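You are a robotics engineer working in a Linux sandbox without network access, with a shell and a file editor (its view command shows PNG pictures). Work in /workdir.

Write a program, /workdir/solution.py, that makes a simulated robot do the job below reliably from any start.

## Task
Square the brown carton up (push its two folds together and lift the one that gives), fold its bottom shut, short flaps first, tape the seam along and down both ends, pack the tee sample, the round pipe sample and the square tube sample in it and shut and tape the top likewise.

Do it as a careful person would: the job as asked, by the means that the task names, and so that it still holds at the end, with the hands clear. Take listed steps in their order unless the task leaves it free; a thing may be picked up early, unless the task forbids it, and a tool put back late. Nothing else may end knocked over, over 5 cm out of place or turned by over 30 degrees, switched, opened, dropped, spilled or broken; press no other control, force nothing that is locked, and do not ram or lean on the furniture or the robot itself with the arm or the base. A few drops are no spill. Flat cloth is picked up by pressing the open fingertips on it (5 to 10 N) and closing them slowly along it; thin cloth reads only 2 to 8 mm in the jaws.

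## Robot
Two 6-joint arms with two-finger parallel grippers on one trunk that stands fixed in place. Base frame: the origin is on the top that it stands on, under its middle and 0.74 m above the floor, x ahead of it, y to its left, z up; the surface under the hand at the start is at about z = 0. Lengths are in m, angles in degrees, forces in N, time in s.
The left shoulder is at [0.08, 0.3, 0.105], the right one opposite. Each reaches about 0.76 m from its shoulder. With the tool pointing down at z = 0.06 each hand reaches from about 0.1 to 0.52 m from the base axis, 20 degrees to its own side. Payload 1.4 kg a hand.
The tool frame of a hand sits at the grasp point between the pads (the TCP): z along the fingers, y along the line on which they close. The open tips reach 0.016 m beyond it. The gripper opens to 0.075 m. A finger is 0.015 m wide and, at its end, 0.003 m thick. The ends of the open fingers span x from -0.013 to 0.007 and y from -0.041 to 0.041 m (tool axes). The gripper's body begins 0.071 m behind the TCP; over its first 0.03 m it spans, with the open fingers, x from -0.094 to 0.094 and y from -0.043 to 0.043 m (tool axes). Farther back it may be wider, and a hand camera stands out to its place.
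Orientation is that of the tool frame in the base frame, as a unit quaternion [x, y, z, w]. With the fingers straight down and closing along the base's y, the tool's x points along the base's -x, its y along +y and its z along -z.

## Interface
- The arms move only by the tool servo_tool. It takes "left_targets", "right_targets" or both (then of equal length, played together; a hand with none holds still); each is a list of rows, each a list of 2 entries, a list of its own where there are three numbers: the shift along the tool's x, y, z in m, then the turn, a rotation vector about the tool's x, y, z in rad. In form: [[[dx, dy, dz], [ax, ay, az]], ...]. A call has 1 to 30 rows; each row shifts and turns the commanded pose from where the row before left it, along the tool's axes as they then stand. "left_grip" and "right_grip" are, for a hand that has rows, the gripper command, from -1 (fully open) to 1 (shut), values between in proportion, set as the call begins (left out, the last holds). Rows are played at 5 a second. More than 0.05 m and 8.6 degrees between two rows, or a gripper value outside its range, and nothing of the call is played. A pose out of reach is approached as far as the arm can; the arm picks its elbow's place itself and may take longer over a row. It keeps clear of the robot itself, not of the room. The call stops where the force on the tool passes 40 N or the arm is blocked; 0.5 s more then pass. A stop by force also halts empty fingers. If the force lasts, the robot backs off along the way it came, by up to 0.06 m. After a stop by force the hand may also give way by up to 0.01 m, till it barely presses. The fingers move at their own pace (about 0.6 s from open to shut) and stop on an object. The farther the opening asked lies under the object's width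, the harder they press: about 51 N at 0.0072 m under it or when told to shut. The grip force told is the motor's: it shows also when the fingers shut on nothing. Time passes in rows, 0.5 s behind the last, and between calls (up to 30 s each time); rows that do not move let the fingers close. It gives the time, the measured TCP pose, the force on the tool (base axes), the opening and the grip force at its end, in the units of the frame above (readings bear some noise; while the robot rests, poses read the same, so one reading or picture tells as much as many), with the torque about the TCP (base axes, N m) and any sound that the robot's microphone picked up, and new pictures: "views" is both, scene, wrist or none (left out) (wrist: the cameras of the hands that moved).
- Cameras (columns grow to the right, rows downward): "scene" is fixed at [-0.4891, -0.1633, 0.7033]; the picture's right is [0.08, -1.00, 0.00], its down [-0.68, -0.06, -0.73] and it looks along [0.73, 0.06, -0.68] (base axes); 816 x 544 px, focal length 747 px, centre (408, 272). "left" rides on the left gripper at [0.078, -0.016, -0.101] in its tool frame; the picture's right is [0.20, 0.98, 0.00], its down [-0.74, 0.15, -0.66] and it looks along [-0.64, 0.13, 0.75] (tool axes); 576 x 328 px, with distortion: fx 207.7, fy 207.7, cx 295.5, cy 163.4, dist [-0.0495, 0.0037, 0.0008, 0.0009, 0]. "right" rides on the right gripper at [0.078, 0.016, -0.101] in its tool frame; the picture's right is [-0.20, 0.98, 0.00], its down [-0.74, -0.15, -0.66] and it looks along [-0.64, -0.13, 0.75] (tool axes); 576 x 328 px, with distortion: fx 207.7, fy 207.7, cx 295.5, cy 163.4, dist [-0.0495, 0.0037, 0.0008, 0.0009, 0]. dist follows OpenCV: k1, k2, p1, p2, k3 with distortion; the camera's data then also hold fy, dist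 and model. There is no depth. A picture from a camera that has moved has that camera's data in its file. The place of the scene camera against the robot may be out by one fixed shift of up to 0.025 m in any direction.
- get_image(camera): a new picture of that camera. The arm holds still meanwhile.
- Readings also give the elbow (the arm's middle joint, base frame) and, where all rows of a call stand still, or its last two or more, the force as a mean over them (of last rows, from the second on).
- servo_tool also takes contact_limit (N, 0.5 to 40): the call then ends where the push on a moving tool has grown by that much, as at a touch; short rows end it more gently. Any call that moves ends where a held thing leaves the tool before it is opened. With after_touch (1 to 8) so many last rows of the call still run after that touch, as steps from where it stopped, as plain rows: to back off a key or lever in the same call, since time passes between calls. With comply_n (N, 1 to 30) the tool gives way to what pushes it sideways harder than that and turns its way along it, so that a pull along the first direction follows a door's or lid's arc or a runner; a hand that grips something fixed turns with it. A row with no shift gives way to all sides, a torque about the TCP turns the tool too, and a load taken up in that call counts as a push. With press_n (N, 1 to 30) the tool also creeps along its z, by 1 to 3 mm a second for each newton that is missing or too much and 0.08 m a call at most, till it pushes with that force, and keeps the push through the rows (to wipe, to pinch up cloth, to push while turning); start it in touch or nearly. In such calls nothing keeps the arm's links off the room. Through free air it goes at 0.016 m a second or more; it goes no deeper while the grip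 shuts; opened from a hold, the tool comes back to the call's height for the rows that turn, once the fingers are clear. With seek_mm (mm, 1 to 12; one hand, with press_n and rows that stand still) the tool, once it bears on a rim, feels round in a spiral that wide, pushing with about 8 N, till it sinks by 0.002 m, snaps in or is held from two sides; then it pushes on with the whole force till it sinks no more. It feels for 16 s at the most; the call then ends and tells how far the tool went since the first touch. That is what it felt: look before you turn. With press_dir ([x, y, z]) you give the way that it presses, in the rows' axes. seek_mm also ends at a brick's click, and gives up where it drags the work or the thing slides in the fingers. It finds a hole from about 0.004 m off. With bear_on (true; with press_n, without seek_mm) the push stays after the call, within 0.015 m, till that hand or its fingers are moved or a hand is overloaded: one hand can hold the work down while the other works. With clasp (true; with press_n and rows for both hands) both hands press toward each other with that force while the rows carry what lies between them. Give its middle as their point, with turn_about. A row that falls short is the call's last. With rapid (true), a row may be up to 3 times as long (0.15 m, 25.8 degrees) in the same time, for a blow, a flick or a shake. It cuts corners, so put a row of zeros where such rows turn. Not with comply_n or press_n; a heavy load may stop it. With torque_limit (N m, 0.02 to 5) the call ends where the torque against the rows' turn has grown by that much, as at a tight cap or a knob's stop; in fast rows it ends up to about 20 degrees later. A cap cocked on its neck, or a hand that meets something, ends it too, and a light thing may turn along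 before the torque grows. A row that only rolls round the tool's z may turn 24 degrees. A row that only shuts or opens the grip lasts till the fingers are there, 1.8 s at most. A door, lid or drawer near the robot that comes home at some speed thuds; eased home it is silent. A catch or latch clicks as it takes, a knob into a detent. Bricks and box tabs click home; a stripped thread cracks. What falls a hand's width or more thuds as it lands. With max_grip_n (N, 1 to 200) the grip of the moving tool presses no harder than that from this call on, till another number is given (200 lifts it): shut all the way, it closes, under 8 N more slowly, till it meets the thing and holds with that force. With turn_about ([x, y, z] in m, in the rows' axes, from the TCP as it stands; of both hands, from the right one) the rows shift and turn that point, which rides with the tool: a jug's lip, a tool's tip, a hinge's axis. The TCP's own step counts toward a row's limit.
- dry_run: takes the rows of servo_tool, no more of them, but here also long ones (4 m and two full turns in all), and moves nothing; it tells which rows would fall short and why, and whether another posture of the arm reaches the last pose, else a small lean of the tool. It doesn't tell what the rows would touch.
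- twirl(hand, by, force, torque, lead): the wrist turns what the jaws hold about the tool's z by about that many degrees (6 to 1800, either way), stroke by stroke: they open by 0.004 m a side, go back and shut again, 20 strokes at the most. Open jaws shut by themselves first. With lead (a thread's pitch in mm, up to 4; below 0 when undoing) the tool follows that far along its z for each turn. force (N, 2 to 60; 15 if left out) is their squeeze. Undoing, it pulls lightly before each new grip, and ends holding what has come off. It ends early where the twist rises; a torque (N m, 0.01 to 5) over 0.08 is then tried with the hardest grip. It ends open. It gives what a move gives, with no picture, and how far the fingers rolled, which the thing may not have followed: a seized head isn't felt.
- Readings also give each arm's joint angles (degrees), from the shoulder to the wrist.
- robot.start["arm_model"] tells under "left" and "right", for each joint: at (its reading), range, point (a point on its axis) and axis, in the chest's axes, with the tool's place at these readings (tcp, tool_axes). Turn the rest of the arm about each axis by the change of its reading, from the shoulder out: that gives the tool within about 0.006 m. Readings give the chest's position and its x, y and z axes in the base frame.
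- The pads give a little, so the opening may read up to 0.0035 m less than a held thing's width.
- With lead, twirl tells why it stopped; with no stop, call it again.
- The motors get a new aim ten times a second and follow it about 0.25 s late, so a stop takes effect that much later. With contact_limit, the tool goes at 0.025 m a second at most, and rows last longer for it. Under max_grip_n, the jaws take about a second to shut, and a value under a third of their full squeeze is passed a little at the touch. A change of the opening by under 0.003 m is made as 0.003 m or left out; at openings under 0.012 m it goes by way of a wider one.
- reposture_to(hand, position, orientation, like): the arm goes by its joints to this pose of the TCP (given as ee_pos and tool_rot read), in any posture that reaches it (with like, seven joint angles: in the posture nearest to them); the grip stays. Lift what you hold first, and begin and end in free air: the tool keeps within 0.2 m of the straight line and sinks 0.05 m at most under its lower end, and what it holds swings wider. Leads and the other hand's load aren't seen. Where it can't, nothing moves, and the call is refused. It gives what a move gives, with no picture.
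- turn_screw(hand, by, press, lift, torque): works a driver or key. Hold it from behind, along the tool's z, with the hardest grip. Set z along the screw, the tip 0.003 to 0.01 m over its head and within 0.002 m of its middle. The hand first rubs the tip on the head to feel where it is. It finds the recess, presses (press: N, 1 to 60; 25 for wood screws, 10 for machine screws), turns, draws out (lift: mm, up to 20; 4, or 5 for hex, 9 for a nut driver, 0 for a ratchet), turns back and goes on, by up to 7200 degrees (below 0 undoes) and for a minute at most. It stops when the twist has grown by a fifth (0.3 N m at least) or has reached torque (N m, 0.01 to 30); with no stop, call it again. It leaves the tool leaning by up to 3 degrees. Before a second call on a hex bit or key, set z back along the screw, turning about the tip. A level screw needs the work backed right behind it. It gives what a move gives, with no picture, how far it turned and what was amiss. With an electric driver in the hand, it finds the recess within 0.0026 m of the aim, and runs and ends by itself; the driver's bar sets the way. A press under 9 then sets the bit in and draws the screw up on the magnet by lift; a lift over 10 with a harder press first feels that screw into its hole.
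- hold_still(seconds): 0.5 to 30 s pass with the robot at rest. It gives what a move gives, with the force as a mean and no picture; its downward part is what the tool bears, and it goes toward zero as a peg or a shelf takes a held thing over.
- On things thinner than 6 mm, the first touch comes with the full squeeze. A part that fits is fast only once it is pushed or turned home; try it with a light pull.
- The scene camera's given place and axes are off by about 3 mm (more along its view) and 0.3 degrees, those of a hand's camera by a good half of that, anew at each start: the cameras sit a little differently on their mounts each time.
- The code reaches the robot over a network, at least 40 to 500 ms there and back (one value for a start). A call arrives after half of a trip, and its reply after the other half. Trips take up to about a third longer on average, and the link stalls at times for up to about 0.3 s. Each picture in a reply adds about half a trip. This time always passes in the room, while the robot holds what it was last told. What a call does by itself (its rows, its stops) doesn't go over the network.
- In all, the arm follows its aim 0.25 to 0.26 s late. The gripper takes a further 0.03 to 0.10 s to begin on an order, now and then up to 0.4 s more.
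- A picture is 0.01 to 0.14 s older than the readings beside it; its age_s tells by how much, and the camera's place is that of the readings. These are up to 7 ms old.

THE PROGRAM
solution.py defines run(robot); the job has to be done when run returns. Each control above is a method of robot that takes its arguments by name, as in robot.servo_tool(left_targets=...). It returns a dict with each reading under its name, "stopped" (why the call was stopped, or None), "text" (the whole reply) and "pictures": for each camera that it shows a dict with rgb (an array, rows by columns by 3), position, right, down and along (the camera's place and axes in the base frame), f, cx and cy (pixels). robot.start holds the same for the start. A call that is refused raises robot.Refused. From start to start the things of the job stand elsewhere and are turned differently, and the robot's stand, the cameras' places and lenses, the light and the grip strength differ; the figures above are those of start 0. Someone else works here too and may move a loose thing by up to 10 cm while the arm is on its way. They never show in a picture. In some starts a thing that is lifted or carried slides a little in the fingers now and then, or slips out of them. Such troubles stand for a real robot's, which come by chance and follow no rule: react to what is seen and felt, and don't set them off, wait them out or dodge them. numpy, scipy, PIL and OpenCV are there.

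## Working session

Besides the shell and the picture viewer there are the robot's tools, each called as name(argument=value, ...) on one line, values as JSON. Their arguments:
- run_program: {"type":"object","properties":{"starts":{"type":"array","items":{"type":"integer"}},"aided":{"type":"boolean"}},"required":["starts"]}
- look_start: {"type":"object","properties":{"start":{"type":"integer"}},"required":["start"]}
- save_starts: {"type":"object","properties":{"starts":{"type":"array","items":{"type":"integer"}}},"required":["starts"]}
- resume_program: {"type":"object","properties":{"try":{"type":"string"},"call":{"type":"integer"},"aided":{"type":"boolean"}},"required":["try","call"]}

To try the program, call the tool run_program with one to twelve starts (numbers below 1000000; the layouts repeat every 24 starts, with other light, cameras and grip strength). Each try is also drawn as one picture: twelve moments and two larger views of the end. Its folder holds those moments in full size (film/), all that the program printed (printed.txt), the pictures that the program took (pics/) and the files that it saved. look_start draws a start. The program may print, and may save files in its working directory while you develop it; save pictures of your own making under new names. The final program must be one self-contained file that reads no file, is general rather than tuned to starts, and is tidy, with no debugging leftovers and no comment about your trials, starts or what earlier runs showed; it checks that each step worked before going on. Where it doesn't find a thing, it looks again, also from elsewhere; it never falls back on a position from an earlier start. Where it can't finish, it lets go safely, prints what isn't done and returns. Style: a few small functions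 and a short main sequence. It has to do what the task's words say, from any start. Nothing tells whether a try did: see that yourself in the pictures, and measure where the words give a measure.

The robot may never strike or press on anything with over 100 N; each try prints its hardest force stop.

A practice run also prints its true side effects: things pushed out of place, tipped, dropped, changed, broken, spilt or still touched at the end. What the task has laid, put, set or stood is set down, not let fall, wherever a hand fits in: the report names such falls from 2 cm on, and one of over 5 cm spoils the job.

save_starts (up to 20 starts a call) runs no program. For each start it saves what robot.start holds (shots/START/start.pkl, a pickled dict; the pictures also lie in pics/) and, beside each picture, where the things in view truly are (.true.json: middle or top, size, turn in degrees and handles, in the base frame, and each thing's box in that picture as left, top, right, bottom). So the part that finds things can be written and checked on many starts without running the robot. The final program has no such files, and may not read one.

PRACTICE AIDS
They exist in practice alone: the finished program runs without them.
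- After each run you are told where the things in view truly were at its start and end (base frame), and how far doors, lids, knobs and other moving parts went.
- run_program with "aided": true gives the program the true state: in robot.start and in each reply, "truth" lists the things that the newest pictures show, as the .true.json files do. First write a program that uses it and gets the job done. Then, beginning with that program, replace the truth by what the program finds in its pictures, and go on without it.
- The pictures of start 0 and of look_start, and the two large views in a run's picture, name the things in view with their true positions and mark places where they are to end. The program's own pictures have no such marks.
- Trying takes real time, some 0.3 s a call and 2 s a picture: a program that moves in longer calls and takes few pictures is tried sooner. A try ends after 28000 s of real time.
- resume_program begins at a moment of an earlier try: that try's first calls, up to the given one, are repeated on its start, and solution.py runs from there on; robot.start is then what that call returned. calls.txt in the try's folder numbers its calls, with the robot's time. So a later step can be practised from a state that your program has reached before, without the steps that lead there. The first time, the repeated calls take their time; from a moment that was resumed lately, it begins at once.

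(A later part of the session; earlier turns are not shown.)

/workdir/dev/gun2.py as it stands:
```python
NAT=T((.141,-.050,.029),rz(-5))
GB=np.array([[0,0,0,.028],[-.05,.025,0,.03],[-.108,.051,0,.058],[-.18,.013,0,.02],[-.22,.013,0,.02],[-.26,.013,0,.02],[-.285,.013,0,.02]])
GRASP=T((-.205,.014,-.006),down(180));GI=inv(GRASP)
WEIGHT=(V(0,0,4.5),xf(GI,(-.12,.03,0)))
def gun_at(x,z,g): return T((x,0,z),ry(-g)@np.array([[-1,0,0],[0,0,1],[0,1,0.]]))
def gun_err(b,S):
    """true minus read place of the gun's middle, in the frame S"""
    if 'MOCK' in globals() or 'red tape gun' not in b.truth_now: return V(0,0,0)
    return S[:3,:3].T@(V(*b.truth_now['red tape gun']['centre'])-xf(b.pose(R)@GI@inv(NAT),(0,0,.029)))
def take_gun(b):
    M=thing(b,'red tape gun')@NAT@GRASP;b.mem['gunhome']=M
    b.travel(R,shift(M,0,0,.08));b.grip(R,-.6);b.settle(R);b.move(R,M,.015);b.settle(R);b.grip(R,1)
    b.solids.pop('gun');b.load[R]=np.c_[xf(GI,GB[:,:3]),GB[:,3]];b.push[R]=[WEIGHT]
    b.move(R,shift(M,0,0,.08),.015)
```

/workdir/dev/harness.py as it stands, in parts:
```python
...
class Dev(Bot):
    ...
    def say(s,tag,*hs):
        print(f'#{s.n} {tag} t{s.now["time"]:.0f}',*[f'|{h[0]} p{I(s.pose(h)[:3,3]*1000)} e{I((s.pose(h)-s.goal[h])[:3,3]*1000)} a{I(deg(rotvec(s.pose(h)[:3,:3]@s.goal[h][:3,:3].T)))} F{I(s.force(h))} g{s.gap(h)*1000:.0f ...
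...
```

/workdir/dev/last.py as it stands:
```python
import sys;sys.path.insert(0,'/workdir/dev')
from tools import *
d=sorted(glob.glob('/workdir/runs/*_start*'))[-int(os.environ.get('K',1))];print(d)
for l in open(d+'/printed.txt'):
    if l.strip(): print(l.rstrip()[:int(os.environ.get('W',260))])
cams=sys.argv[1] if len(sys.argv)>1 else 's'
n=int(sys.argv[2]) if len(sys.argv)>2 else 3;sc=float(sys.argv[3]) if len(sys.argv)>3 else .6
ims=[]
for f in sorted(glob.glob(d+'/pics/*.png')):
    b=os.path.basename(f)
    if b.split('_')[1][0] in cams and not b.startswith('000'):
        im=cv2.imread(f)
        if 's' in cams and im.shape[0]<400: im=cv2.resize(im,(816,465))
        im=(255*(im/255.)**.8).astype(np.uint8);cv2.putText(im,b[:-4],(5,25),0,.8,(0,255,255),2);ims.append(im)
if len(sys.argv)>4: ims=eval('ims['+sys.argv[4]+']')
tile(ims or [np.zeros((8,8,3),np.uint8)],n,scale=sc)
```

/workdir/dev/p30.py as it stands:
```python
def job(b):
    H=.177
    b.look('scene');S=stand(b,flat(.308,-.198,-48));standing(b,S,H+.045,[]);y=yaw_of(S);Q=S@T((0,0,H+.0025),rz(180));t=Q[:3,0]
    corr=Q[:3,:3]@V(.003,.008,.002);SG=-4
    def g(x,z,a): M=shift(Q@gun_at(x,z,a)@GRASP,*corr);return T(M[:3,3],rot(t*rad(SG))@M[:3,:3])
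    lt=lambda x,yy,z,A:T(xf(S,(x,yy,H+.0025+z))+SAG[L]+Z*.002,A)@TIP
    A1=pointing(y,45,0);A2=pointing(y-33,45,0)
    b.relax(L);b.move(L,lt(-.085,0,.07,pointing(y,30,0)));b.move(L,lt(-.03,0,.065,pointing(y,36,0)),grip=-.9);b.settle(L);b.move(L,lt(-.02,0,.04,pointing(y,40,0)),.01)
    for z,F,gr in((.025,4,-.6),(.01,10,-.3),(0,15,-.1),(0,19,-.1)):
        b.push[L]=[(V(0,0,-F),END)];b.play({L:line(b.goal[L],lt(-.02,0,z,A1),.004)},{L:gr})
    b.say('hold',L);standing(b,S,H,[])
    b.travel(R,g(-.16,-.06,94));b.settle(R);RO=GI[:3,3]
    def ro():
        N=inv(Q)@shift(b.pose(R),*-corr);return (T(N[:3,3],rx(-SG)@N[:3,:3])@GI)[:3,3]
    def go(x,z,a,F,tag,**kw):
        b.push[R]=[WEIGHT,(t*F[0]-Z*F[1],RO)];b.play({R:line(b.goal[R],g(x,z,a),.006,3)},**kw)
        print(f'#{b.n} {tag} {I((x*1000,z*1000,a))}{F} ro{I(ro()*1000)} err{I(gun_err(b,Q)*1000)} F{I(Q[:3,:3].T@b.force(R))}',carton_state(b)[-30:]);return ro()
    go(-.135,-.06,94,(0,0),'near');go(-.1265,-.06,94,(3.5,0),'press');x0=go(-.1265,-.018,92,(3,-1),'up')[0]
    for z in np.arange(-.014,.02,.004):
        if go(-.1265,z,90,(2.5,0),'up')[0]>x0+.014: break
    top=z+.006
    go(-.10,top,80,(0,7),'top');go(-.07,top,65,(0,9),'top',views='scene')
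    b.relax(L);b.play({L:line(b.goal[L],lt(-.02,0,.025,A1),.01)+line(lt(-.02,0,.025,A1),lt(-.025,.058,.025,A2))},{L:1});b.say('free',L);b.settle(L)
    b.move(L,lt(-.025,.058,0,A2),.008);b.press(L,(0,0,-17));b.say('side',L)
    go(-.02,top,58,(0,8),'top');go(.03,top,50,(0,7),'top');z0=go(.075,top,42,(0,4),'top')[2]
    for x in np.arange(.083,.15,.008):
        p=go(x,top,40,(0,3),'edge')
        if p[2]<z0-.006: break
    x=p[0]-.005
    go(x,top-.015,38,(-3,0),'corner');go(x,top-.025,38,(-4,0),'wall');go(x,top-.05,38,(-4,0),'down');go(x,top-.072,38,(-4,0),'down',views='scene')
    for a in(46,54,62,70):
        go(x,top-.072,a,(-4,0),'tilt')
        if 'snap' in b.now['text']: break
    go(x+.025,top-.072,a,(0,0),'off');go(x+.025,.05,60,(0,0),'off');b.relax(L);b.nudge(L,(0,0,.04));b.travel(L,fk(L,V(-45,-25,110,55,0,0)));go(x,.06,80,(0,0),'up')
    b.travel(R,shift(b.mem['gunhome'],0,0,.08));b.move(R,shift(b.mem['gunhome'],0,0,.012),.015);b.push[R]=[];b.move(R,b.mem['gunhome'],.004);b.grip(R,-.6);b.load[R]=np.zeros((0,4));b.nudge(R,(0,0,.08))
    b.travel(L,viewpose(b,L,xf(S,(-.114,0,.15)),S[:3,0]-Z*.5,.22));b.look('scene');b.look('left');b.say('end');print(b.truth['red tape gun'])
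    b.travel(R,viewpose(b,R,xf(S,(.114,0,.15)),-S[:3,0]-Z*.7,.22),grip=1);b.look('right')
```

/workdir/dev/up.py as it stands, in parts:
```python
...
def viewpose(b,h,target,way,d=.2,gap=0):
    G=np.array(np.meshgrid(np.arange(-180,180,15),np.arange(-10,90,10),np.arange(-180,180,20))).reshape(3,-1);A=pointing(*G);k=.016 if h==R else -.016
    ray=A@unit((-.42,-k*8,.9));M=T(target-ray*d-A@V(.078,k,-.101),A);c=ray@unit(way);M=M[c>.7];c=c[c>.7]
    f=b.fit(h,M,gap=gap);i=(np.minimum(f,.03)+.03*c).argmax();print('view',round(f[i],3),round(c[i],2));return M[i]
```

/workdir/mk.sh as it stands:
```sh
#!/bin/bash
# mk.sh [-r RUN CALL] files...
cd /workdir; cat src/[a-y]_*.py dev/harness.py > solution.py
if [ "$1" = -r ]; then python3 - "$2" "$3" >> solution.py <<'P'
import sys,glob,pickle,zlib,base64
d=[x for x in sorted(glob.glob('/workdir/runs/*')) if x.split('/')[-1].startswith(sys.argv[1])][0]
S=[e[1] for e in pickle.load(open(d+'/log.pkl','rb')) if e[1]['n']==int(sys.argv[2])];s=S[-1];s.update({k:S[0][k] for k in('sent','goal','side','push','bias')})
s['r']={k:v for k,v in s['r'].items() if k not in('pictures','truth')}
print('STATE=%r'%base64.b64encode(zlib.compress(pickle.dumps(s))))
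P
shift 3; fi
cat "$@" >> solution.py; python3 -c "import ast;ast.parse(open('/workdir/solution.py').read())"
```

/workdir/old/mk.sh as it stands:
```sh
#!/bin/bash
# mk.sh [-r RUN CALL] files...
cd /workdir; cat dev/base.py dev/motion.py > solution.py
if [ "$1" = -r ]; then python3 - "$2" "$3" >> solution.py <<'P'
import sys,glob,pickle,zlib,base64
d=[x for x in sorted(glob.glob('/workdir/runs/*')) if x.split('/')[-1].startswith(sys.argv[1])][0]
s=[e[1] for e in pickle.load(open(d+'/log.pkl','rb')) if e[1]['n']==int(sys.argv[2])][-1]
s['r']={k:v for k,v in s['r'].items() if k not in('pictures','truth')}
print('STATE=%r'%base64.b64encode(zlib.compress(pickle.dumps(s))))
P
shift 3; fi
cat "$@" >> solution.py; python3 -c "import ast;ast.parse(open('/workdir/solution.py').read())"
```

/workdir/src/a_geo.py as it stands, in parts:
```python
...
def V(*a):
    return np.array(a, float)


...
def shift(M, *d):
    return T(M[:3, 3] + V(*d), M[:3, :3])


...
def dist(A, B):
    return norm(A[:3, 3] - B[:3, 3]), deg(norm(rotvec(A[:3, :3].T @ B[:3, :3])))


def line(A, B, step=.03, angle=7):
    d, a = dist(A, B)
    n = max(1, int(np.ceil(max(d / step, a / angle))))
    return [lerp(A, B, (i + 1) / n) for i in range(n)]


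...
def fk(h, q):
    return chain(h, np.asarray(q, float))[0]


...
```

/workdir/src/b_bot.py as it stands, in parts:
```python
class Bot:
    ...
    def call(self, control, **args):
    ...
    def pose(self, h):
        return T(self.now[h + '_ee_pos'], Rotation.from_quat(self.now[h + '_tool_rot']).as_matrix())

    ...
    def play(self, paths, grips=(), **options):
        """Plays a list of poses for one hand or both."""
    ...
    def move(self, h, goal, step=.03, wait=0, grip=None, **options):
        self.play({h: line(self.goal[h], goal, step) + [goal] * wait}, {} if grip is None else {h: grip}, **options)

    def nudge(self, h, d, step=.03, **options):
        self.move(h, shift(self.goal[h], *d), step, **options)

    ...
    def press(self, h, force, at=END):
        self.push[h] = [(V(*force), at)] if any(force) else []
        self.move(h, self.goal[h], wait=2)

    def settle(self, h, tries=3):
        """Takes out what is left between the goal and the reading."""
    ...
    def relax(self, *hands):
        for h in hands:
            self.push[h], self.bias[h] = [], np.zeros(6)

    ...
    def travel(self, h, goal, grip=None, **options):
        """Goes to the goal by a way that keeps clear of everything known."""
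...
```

```bash
cd /workdir && sed -i "s/lt(-.03,0,.065/lt(-.045,0,.065/; s/lt(-.02,0,/lt(-.04,0,/g; s/go(-.07,top,65,(0,9),'top',views='scene')/go(-.075,top,72,(0,11),'top',views='scene')/" dev/p30.py; cat >> dev/p30.py <<'E'
    M=b.pose(L);r=b.call('reposture_to',hand=L,position=b.now['left_ee_pos'],orientation=b.now['left_tool_rot']);print(r['text'][:600],dist(M,b.pose(L)))
    print(b.robot.dry_run(left_targets=[[[0,0,0],[0,0,0]],[[0,0,.9],[0,0,0]]])['text'][:800])
E
./mk.sh -r 056 289 dev/up.py dev/gun2.py dev/p30.py && python3 dev/mock.py 12 | cut -c1-100 | head -5
```

```text
view 0.059 1.0
{'name': 'red tape gun', 'centre': [0.476, -0.484, 0.107], 'size': [0.307, 0.125, 0.058], 'yaw': 46.
view 0.002 0.86
Traceback (most recent call last):
  File "<string>", line 479, in run
```

resume_program(try="056_start12", call=289, aided=true)

```text
start 12: the program ran to its end; ended at 634 s after 65 calls; force stops 0; side effects: none; picture: runs/060_start12/film.png
truly, at the start (base frame, m): tee sample middle [0.763, -0.298, 0.018], turned 95.0 degrees; brown carton inside top [0.145, -0.155, 0.079], turned -72.0 degrees; round pipe sample middle [0.749, -0.124, 0.019], turned 77.0 degrees; square tube sample middle [0.68, -0.454, 0.015], turned -110.0 degrees; brown carton back top flap middle [0.318, -0.257, 0.011], turned to 0.0 degrees (shut 90.0, open 0.0); brown carton back wall middle [0.233, -0.284, 0.011], turned to 178.0 degrees (shut 90.0, open 0.0); red tape gun middle [0.471, -0.48, 0.029], turned 50.0 degrees; leaflet middle [0.466, 0.017, 0.133], turned -43.0 degrees; brown carton front top flap middle [0.273, -0.114, 0.002], turned to 0.0 degrees (shut 90.0, open 0.0); brown carton back bottom flap middle [0.149, -0.311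, 0.011], turned to 0.0 degrees (shut 90.0, open 0.0); brown carton left top flap middle [0.258, -0.082, 0.008], turned to 0.0 degrees (shut 90.0, open 0.0); brown carton left wall middle [0.177, -0.108, 0.008], turned to 2.0 degrees (shut 90.0, open 0.0); brown carton front bottom flap middle [0.103, -0.168, 0.002], turned to 0.0 degrees (shut 90.0, open 0.0); brown carton left bottom flap middle [0.096, -0.133, 0.008], turned to 0.0 degrees (shut 90.0, open 0.0)
truly, at the end (base frame, m): brown carton middle [0.252, -0.246, 0.127], turned -46.0 degrees; tee sample middle [0.763, -0.298, 0.018], turned 95.0 degrees; brown carton inside top [0.307, -0.193, 0.171], turned -46.0 degrees; round pipe sample middle [0.749, -0.124, 0.019], turned 77.0 degrees; square tube sample middle [0.68, -0.454, 0.015], turned -110.0 degrees; brown carton right bottom flap middle [0.361, -0.247, 0.173], turned to 90.1 degrees (shut 90.0, open 0.0); brown carton right wall middle [0.387, -0.276, 0.127], turned to 87.5 degrees (shut 90.0, open 0.0); brown carton left wall middle [0.232, -0.114, 0.127], turned to 87.5 degrees (shut 90.0, open 0.0); brown carton left bottom flap middle [0.257, -0.143, 0.173], turned to 90.0 degrees (shut 90.0, open 0.0); brown carton front bottom flap middle [0.279, -0.22, 0.177], turned to 90.3 degrees (shut 90.0, open 0.0); brown carton right top flap middle [0.387, -0.276, 0.042], turned to 0.0 degrees (shut 90.0, open 0.0); brown carton back bottom flap middle [0.339, -0.171, 0.177], turned to 90.2 degrees (shut 90.0, open 0.0); brown carton left top flap middle [0.232, -0.115, 0.042], turned to 0.9 degrees (shut 90.0, open 0.0); brown carton back wall middle [0.367, -0.144, 0.127], turned to 92.5 degrees (shut 90.0, open 0.0); brown carton front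 top flap middle [0.252, -0.246, 0.038], turned to 1.3 degrees (shut 90.0, open 0.0); red tape gun middle [0.468, -0.481, 0.029], turned 48.0 degrees
truly, parts that move: brown carton back top flap turns from 90 (shut) to 0 (open) degrees: 0 at the start, 0 to 0.9 on the way, -0 at the end; brown carton back wall turns from 90 (shut) to 0 (open) degrees: 178 at the start, 92.5 to 178 on the way, 92.5 at the end; brown carton front top flap turns from 90 (shut) to 0 (open) degrees: 0 at the start, 0 to 4.4 on the way, 1.3 at the end; brown carton back bottom flap turns from 90 (shut) to 0 (open) degrees: 0 at the start, 0 to 90.3 on the way, 90.2 at the end; brown carton left top flap turns from 90 (shut) to 0 (open) degrees: 0 at the start, 0 to 1 on the way, 0.9 at the end; brown carton left wall turns from 90 (shut) to 0 (open) degrees: 2 at the start, 2 to 87.5 on the way, 87.5 at the end; brown carton front bottom flap turns from 90 (shut) to 0 (open) degrees: 0 at the start, 0 to 90.3 on the way, 90.3 at the end; brown carton left bottom flap turns from 90 (shut) to 0 (open) degrees: 0 at the start, 0 to 90.2 on the way, 90 at the end
```

```bash
cd /workdir && python3 dev/last.py slr 3 .7 | tail -n +9
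```

```text
#310 up (-126,-10,90)(2.5, 0) ro(-141,-3,-5) err(-4,-2,-1) F(-4,4,-8) 1/1 C(309,-197,126)(-48,0,-90)
#311 up (-126,-6,90)(2.5, 0) ro(-139,-3,0) err(-4,-2,-1) F(-2,4,-7) 1/1 C(309,-197,126)(-48,0,-90)
#312 up (-126,-2,90)(2.5, 0) ro(-135,-3,3) err(-3,-1,-1) F(-1,3,-7) 1/1 C(309,-197,126)(-48,0,-90)
   >>#313 ['heard: rip']
#313 up (-126,2,90)(2.5, 0) ro(-109,-1,3) err(-3,-2,0) F(1,2,-8) 1/1 C(309,-197,126)(-48,0,-90)
   >>#314 ['heard: rip']
#314 top (-100,8,80)(0, 7) ro(-96,0,9) err(-1,-1,-2) F(-5,1,6) 1/1 C(309,-197,126)(-48,0,-90)
   >>#315 ['heard: rip']
#315 top (-75,8,72)(0, 11) ro(-74,-2,11) err(1,3,-1) F(-4,2,10) 1/? C(309,-197,126)(-48,0,-90)
#316 free t566 |l p(338,-131,237) e(7,1,8) a(-1,-1,3) F(-7,9,-8) g0 W87.4 B90/90/90/90 T1/?/4/? C(305,-200,126)(-48,0,-90)
#321 side t571 |l p(329,-129,196) e(-3,3,-7) a(1,1,0) F(0,-2,19) g0 W87.4 B90/90/90/90 T1/?/4/? C(305,-200,126)(-48,0,-90)
   >>#322 ['heard: rip, rip, rip']
#322 top (-20,8,58)(0, 8) ro(-16,-7,19) err(-1,8,-7) F(-3,-1,8) 4/? C(306,-200,126)(-48,0,-90)
   >>#323 ['heard: rip']
#323 top (30,8,50)(0, 7) ro(28,-2,14) err(-2,7,-5) F(-4,-3,8) 4/? C(306,-200,126)(-48,0,-90)
#324 top (75,8,42)(0, 4) ro(70,-2,14) err(1,5,-6) F(-3,-4,5) 4/? C(306,-200,126)(-48,0,-90)
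#325 edge (83,8,40)(0, 3) ro(78,-2,15) err(1,5,-6) F(-2,-3,3) 4/? C(306,-199,126)(-48,0,-90)
#326 edge (91,8,40)(0, 3) ro(83,-2,15) err(2,5,-7) F(-6,0,-4) 3/? C(306,-199,126)(-48,0,-90)
#327 edge (99,8,40)(0, 3) ro(92,-2,15) err(2,5,-7) F(-5,-1,-4) 3/? C(306,-199,126)(-48,0,-90)
#328 edge (107,8,40)(0, 3) ro(99,-2,15) err(2,6,-7) F(-6,-1,-5) 3/? C(306,-199,126)(-48,0,-90)
#329 edge (115,8,40)(0, 3) ro(108,-2,15) err(2,5,-7) F(-5,0,-4) 3/? C(307,-199,126)(-48,0,-90)
   >>#330 ['heard: snap']
#330 edge (123,8,40)(0, 3) ro(129,-2,-1) err(2,6,-7) F(-6,1,-8) 3/? C(307,-199,126)(-48,0,-90)
#331 corner (124,-7,38)(-3, 0) ro(116,0,7) err(5,5,-6) F(3,-3,4) 3/? C(307,-199,126)(-48,0,-90)
#332 wall (124,-17,38)(-4, 0) ro(115,-3,7) err(5,5,-6) F(5,0,6) 3/? C(307,-199,126)(-48,0,-90)
   >>#333 ['heard: rip']
#333 down (124,-42,38)(-4, 0) ro(116,-17,6) err(6,7,-6) F(8,-1,11) 3/? C(307,-199,126)(-48,0,-90)
#334 down (124,-64,38)(-4, 0) ro(116,-8,-46) err(6,12,-7) F(2,0,-1) 2/? C(309,-200,126)(-47,0,-90)
#335 tilt (124,-64,46)(-4, 0) ro(117,1,-61) err(4,12,-5) F(5,3,-9) 2/? C(309,-200,126)(-47,0,-90)
   >>#336 ['heard: snap']
#336 tilt (124,-64,54)(-4, 0) ro(119,1,-62) err(3,12,-3) F(5,3,-9) 2/? C(310,-200,126)(-47,0,-90)
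#337 off (149,-64,54)(0, 0) ro(154,-4,-65) err(0,12,-5) F(-6,-1,-7) 2/? C(310,-200,126)(-47,0,-90)
#338 off (149,50,60)(0, 0) ro(157,-3,50) err(2,14,-3) F(-2,5,-11) 2/? C(310,-200,126)(-47,0,-90)
#341 up (124,60,80)(0, 0) ro(131,-5,68) err(-3,13,-6) F(4,2,-9) 1/? C(309,-195,126)(-46,0,-90)
view 0.061 1.0
#350 end t628 W87.5 B90/90/90/90 T1/0/1/-0 C(309,-195,126)(-46,0,-90)
{'name': 'red tape gun', 'centre': [0.468, -0.481, 0.029], 'size': [0.307, 0.125, 0.058], 'yaw': 48.0, 'tilt': 0, 'foot_top_z': [0.0, 0.058], 'handles': [[0.418, -0.562, 0.029]]}
view 0.002 0.86
time: 633.6
left_ee_pos: [0.1717, -0.0684, 0.2151]
left_tool_rot: [0.506, 0.792, -0.076, 0.333]
left_wrist_force: [-0.2, 0.9, 0.0]
left_moment: [0.03, 0.04, -0.02]
left_finger_gap: 0.0
left_gripper_force: 42.9
left_joint angles: [81.5, 5.0, 0.0, 84.5, 56.4, 112.3, 9.5]
left_elbow: [0.066, 0.2571, 0.3679]
right_ee_pos: [0.3655, -0.3562, 0.2097]
right_tool_rot: [0.894, 0.156, 0.265, -0.325]
right_wrist_force: [5.2, -3.9, 2.4]
right_moment: [-0.15, -0.01, 0.08]
right_finger_gap: 0.0
right_gripper_force: 42.4
right_joint angles: [-39.5, 2.7, 0.0, 102.1, 87.0, 41.4, 115.4]
right_elbow: [0.0849, -0. (np.float64(0.0002449489742783078), np.float64(0.0988902059942359))
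left hand would fall short: row 2 (row 2: the arm is stretched; short by 0.458 m and 0.0 degrees; no clear posture reaches the last pose from here)
END call 353
```

View /workdir/viz/a.png

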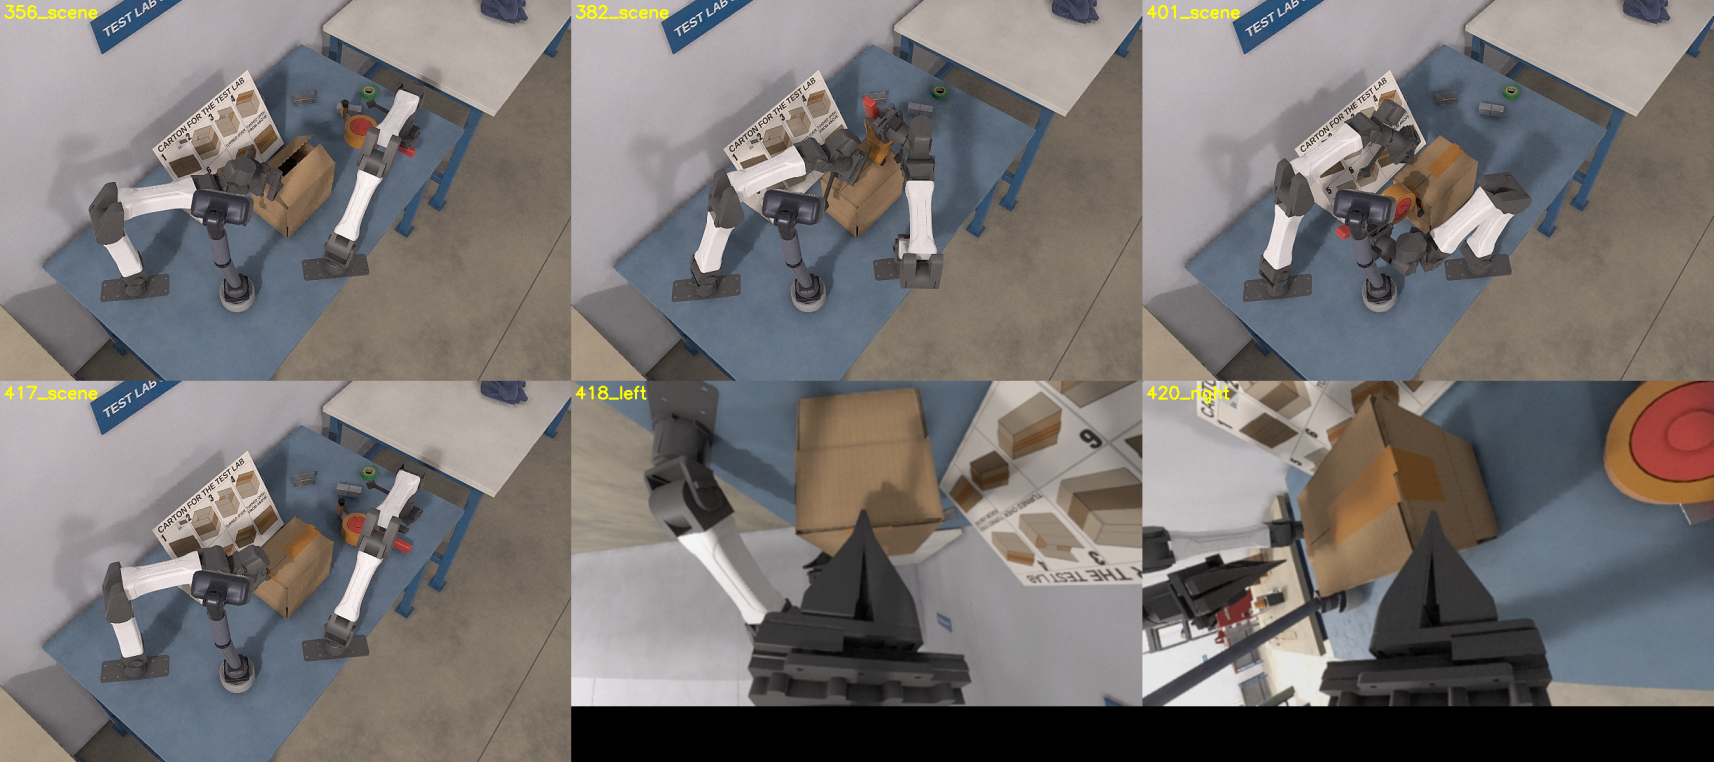

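```bash
cd /workdir
python3 - <<'E'
s=open('/workdir/dev/p30.py').read()
a=s.index("    go(-.135,-.06,94");b=s.index("    b.travel(R,shift(b.mem['gunhome']")
new='''    x=go(-.14,-.06,94,(0,0),'near')[0]
    for i in range(2): x=go(x,-.06,94,(7,0),'press')[0]
    go(x,-.022,92,(7,0),'up');x0=x
    for z in np.arange(-.016,.03,.004):
        if go(x,z,90,(6,0),'up')[0]>x0+.014: break
    z=go(x+.036,z+.006,80,(0,9),'top')[2];z=go(x+.062,z,72,(0,11),'top')[2]
    b.relax(L);b.play({L:line(b.goal[L],lt(-.04,0,.025,A1),.01)+line(lt(-.04,0,.025,A1),lt(-.025,.058,.025,A2))},{L:1});b.say('free',L);b.settle(L)
    b.move(L,lt(-.025,.058,0,A2),.008);b.press(L,(0,0,-17));b.say('side',L)
    for d,a in((.11,66),(.16,62),(.205,60)): z=go(x+d,z,a,(0,10),'top')[2]
    for d in np.arange(.215,.28,.008):
        p=go(x+d,z,58,(0,9),'edge')
        if p[2]<z-.008: break
    x=p[0];z-=.0125
    go(x,z-.012,40,(0,0),'corner')
    for i in range(2): x=go(x,z-.014,38,(-7,0),'wall')[0]
    x=go(x,z-.035,38,(-7,0),'down')[0];go(x,z-.06,38,(-7,0),'down',views='scene')
    for a in(46,54,62,70):
        go(x,z-.06,a,(-6,0),'tilt')
        if 'snap' in b.now['text']: break
    go(x+.025,z-.06,a,(0,0),'off');go(x+.025,.05,60,(0,0),'off');b.relax(L);b.nudge(L,(0,0,.04));b.travel(L,fk(L,V(-45,-25,110,55,0,0)));go(x,.06,80,(0,0),'up')
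'''
s=s[:a]+new+s[b:s.index("    M=b.pose(L);r=")]
s=s.replace("corr=Q[:3,:3]@V(.003,.008,.002)","corr=Q[:3,:3]@V(0,.006,.002)")
open('/workdir/dev/p30.py','w').write(s)
E
./mk.sh -r 056 289 dev/up.py dev/gun2.py dev/p30.py && python3 dev/mock.py 12 | cut -c1-100 | head -5
```

```text
! room #319 right -0.019
! room #320 right -0.038
! reach right (118,28,135,-89,75,-65) -0.8 13 14
! room #321 right -0.055
TROUBLE the right hand cannot reach there ['job:557', 'go:542', 'play:439', 'play:270']
```

resume_program(try="056_start12", call=289, aided=true)

```text
start 12: the program ran to its end; ended at 634 s after 65 calls; force stops 0; side effects: none; picture: runs/061_start12/film.png
truly, at the start (base frame, m): tee sample middle [0.763, -0.298, 0.018], turned 95.0 degrees; brown carton inside top [0.145, -0.155, 0.079], turned -72.0 degrees; round pipe sample middle [0.749, -0.124, 0.019], turned 77.0 degrees; square tube sample middle [0.68, -0.454, 0.015], turned -110.0 degrees; brown carton back top flap middle [0.318, -0.257, 0.011], turned to 0.0 degrees (shut 90.0, open 0.0); brown carton back wall middle [0.233, -0.284, 0.011], turned to 178.0 degrees (shut 90.0, open 0.0); red tape gun middle [0.471, -0.48, 0.029], turned 50.0 degrees; leaflet middle [0.466, 0.017, 0.133], turned -43.0 degrees; brown carton front top flap middle [0.273, -0.114, 0.002], turned to 0.0 degrees (shut 90.0, open 0.0); brown carton back bottom flap middle [0.149, -0.311, 0.011], turned to 0.0 degrees (shut 90.0, open 0.0); brown carton left top flap middle [0.258, -0.082, 0.008], turned to 0.0 degrees (shut 90.0, open 0.0); brown carton left wall middle [0.177, -0.108, 0.008], turned to 2.0 degrees (shut 90.0, open 0.0); brown carton front bottom flap middle [0.103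, -0.168, 0.002], turned to 0.0 degrees (shut 90.0, open 0.0); brown carton left bottom flap middle [0.096, -0.133, 0.008], turned to 0.0 degrees (shut 90.0, open 0.0)
truly, at the end (base frame, m): brown carton middle [0.271, -0.251, 0.127], turned -38.0 degrees; tee sample middle [0.763, -0.298, 0.018], turned 95.0 degrees; brown carton inside top [0.318, -0.19, 0.171], turned -38.0 degrees; round pipe sample middle [0.749, -0.124, 0.019], turned 77.0 degrees; square tube sample middle [0.68, -0.454, 0.015], turned -110.0 degrees; brown carton right bottom flap middle [0.38, -0.236, 0.173], turned to 90.2 degrees (shut 90.0, open 0.0); brown carton left wall middle [0.232, -0.124, 0.127], turned to 87.5 degrees (shut 90.0, open 0.0); brown carton right wall middle [0.409, -0.261, 0.127], turned to 87.5 degrees (shut 90.0, open 0.0); brown carton left bottom flap middle [0.261, -0.148, 0.173], turned to 89.9 degrees (shut 90.0, open 0.0); brown carton front bottom flap middle [0.294, -0.221, 0.177], turned to 90.2 degrees (shut 90.0, open 0.0); brown carton back bottom flap middle [0.347, -0.164, 0.177], turned to 90.2 degrees (shut 90.0, open 0.0); brown carton right top flap middle [0.409, -0.261, 0.042], turned to 0.0 degrees (shut 90.0, open 0.0); brown carton left top flap middle [0.233, -0.124, 0.042], turned to 0.9 degrees (shut 90.0, open 0.0); brown carton front top flap middle [0.271, -0.251, 0.038], turned to 0.6 degrees (shut 90.0, open 0.0); brown carton back wall middle [0.37, -0.133, 0.127], turned to 92.5 degrees (shut 90.0, open 0.0); red tape gun middle [0.466, -0.483, 0.029], turned 46.0 degrees
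truly, parts that move: brown carton back top flap turns from 90 (shut) to 0 (open) degrees: 0 at the start, -2.8 to 0.9 on the way, -0.3 at the end; brown carton back wall turns from 90 (shut) to 0 (open) degrees: 178 at the start, 92.5 to 178 on the way, 92.5 at the end; brown carton front top flap turns from 90 (shut) to 0 (open) degrees: 0 at the start, 0 to 4.5 on the way, 0.6 at the end; brown carton back bottom flap turns from 90 (shut) to 0 (open) degrees: 0 at the start, 0 to 90.3 on the way, 90.2 at the end; brown carton left top flap turns from 90 (shut) to 0 (open) degrees: 0 at the start, 0 to 1 on the way, 0.9 at the end; brown carton left wall turns from 90 (shut) to 0 (open) degrees: 2 at the start, 2 to 87.5 on the way, 87.5 at the end; brown carton front bottom flap turns from 90 (shut) to 0 (open) degrees: 0 at the start, 0 to 90.3 on the way, 90.2 at the end; brown carton left bottom flap turns from 90 (shut) to 0 (open) degrees: 0 at the start, 0 to 90.2 on the way, 89.9 at the end
```

```bash
cd /workdir && python3 dev/last.py slr 3 .7 | tail -n +2 | cut -c1-150
```

```text
#300 hold t537 |l p(269,-156,198) e(-4,7,-5) a(1,1,0) F(-1,-1,21) g42 W87.4 B90/90/90/90 T1/?/1/1 C(309,-197,126)(-48,0,-90)
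#305 near (-140,-60,94)(0, 0) ro(-143,-1,-58) err(-4,-5,-1) F(-7,-1,-1) 1/1 C(309,-197,126)(-48,0,-90)
   >>#306 ['heard: rip']
#306 press (-143,-60,94)(7, 0) ro(-137,1,-59) err(-6,-4,2) F(-3,0,-6) 1/1 C(309,-197,126)(-48,0,-90)
#307 press (-137,-60,94)(7, 0) ro(-135,1,-60) err(-6,-4,2) F(-14,0,-1) 1/1 C(309,-197,126)(-48,0,-90)
   >>#308 ['heard: rip']
#308 up (-135,-22,92)(7, 0) ro(-134,0,-25) err(-7,-3,0) F(-9,3,-9) 1/1 C(309,-197,126)(-48,0,-90)
#309 up (-135,-16,90)(6, 0) ro(-136,1,-18) err(-6,-2,0) F(-7,2,-8) 1/1 C(309,-197,126)(-48,0,-90)
#310 up (-135,-12,90)(6, 0) ro(-136,1,-16) err(-6,-3,-1) F(-7,4,-11) 1/1 C(309,-197,126)(-48,0,-90)
#311 up (-135,-8,90)(6, 0) ro(-136,1,-12) err(-6,-3,0) F(-4,2,-10) 1/1 C(309,-196,126)(-48,0,-90)
   >>#312 ['heard: rip']
#312 up (-135,-4,90)(6, 0) ro(-131,-1,-2) err(-5,-2,1) F(-4,3,-6) 1/1 C(309,-196,126)(-48,0,-90)
#313 up (-135,0,90)(6, 0) ro(-103,0,1) err(-5,-3,1) F(-3,2,-4) 1/1 C(309,-196,126)(-48,0,-90)
   >>#314 ['heard: rip']
#314 top (-99,6,80)(0, 9) ro(-82,1,7) err(0,0,-1) F(-2,2,10) 1/1 C(309,-196,126)(-48,0,-90)
#315 top (-73,7,72)(0, 11) ro(-74,-2,11) err(2,4,-1) F(-4,1,10) 1/1 C(309,-196,126)(-48,0,-90)
#316 free t565 |l p(339,-131,238) e(7,1,9) a(-1,-1,3) F(-7,8,-8) g0 W87.4 B90/90/90/90 T1/?/?/-3 C(305,-200,126)(-48,0,-90)
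#321 side t570 |l p(331,-133,198) e(0,-1,-5) a(0,1,0) F(1,-2,17) g0 W87.4 B90/90/90/90 T1/?/4/-3 C(306,-200,126)(-48,0,-90)
   >>#322 ['heard: rip, rip, rip']
#322 top (-25,11,66)(0, 10) ro(-26,-3,18) err(0,7,-6) F(-4,-1,9) /-2 C(306,-199,126)(-48,0,-90)
#323 top (25,18,62)(0, 10) ro(27,1,15) err(-3,9,-4) F(-3,1,6) /-2 C(306,-199,126)(-48,0,-90)
#324 top (70,15,60)(0, 10) ro(64,3,12) err(-4,8,-2) F(-3,-3,7) /-2 C(306,-199,126)(-48,0,-90)
#325 edge (80,12,58)(0, 9) ro(74,2,12) err(-4,8,-3) F(-4,-2,9) /-2 C(306,-199,126)(-48,0,-90)
#326 edge (88,12,58)(0, 9) ro(79,2,12) err(-3,9,-2) F(-3,-2,4) /-2 C(306,-199,126)(-48,0,-90)
#327 edge (96,12,58)(0, 9) ro(86,2,13) err(-2,8,-3) F(-5,-2,1) /-2 C(306,-199,126)(-48,0,-90)
#328 edge (104,12,58)(0, 9) ro(95,3,13) err(-2,7,-4) F(-4,-2,1) /-2 C(306,-199,126)(-48,0,-90)
   >>#329 ['heard: snap']
#329 edge (112,12,58)(0, 9) ro(102,3,13) err(-1,7,-4) F(-3,-2,0) /-2 C(306,-199,126)(-48,0,-90)
#330 edge (120,12,58)(0, 9) ro(110,3,13) err(-2,7,-4) F(-5,-1,1) /-2 C(306,-199,126)(-48,0,-90)
#331 edge (128,12,58)(0, 9) ro(134,2,4) err(-2,6,-4) F(-1,-3,-2) /-2 C(307,-199,126)(-48,0,-90)
#332 corner (134,-12,40)(0, 0) ro(136,-2,-12) err(2,7,-7) F(-1,-2,0) /-2 C(307,-199,126)(-48,0,-90)
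#333 wall (134,-14,38)(-7, 0) ro(122,3,-9) err(5,7,-6) F(3,-3,0) /-1 C(307,-198,126)(-48,0,-90)
#334 wall (122,-14,38)(-7, 0) ro(112,6,-8) err(6,6,-6) F(12,1,-1) /-0 C(317,-202,126)(-44,0,-90)
   >>#335 ['heard: rip']
#335 down (112,-35,38)(-7, 0) ro(106,2,-30) err(5,6,-6) F(11,0,0) /-0 C(323,-204,126)(-41,0,-90)
#336 down (106,-60,38)(-7, 0) ro(103,2,-57) err(5,6,-7) F(6,2,0) 1/? C(327,-204,126)(-40,0,-90)
#337 tilt (106,-60,46)(-6, 0) ro(103,1,-58) err(4,6,-5) F(7,4,-8) 1/? C(327,-204,126)(-40,0,-90)
   >>#338 ['heard: snap']
#338 tilt (106,-60,54)(-6, 0) ro(105,-1,-58) err(3,8,-6) F(9,6,-7) 1/? C(327,-204,126)(-40,0,-90)
#339 off (131,-60,54)(0, 0) ro(132,-2,-61) err(0,9,-6) F(-4,-1,-9) 1/? C(327,-204,126)(-40,0,-90)
#340 off (131,50,60)(0, 0) ro(138,-3,51) err(2,10,-6) F(0,4,-10) 1/? C(327,-204,126)(-40,0,-90)
#343 up (106,60,80)(0, 0) ro(110,-4,68) err(-1,10,-11) F(2,0,-11) 1/? C(321,-192,126)(-38,0,-90)
view 0.061 1.0
#352 end t629 W87.5 B90/90/90/90 T1/0/1/-0 C(321,-192,126)(-38,0,-90)
{'name': 'red tape gun', 'centre': [0.466, -0.483, 0.029], 'size': [0.307, 0.125, 0.058], 'yaw': 46.0, 'tilt': 0, 'foot_top_z': [0.0, 0.058], 'handles
view 0.002 0.86
END call 354
```

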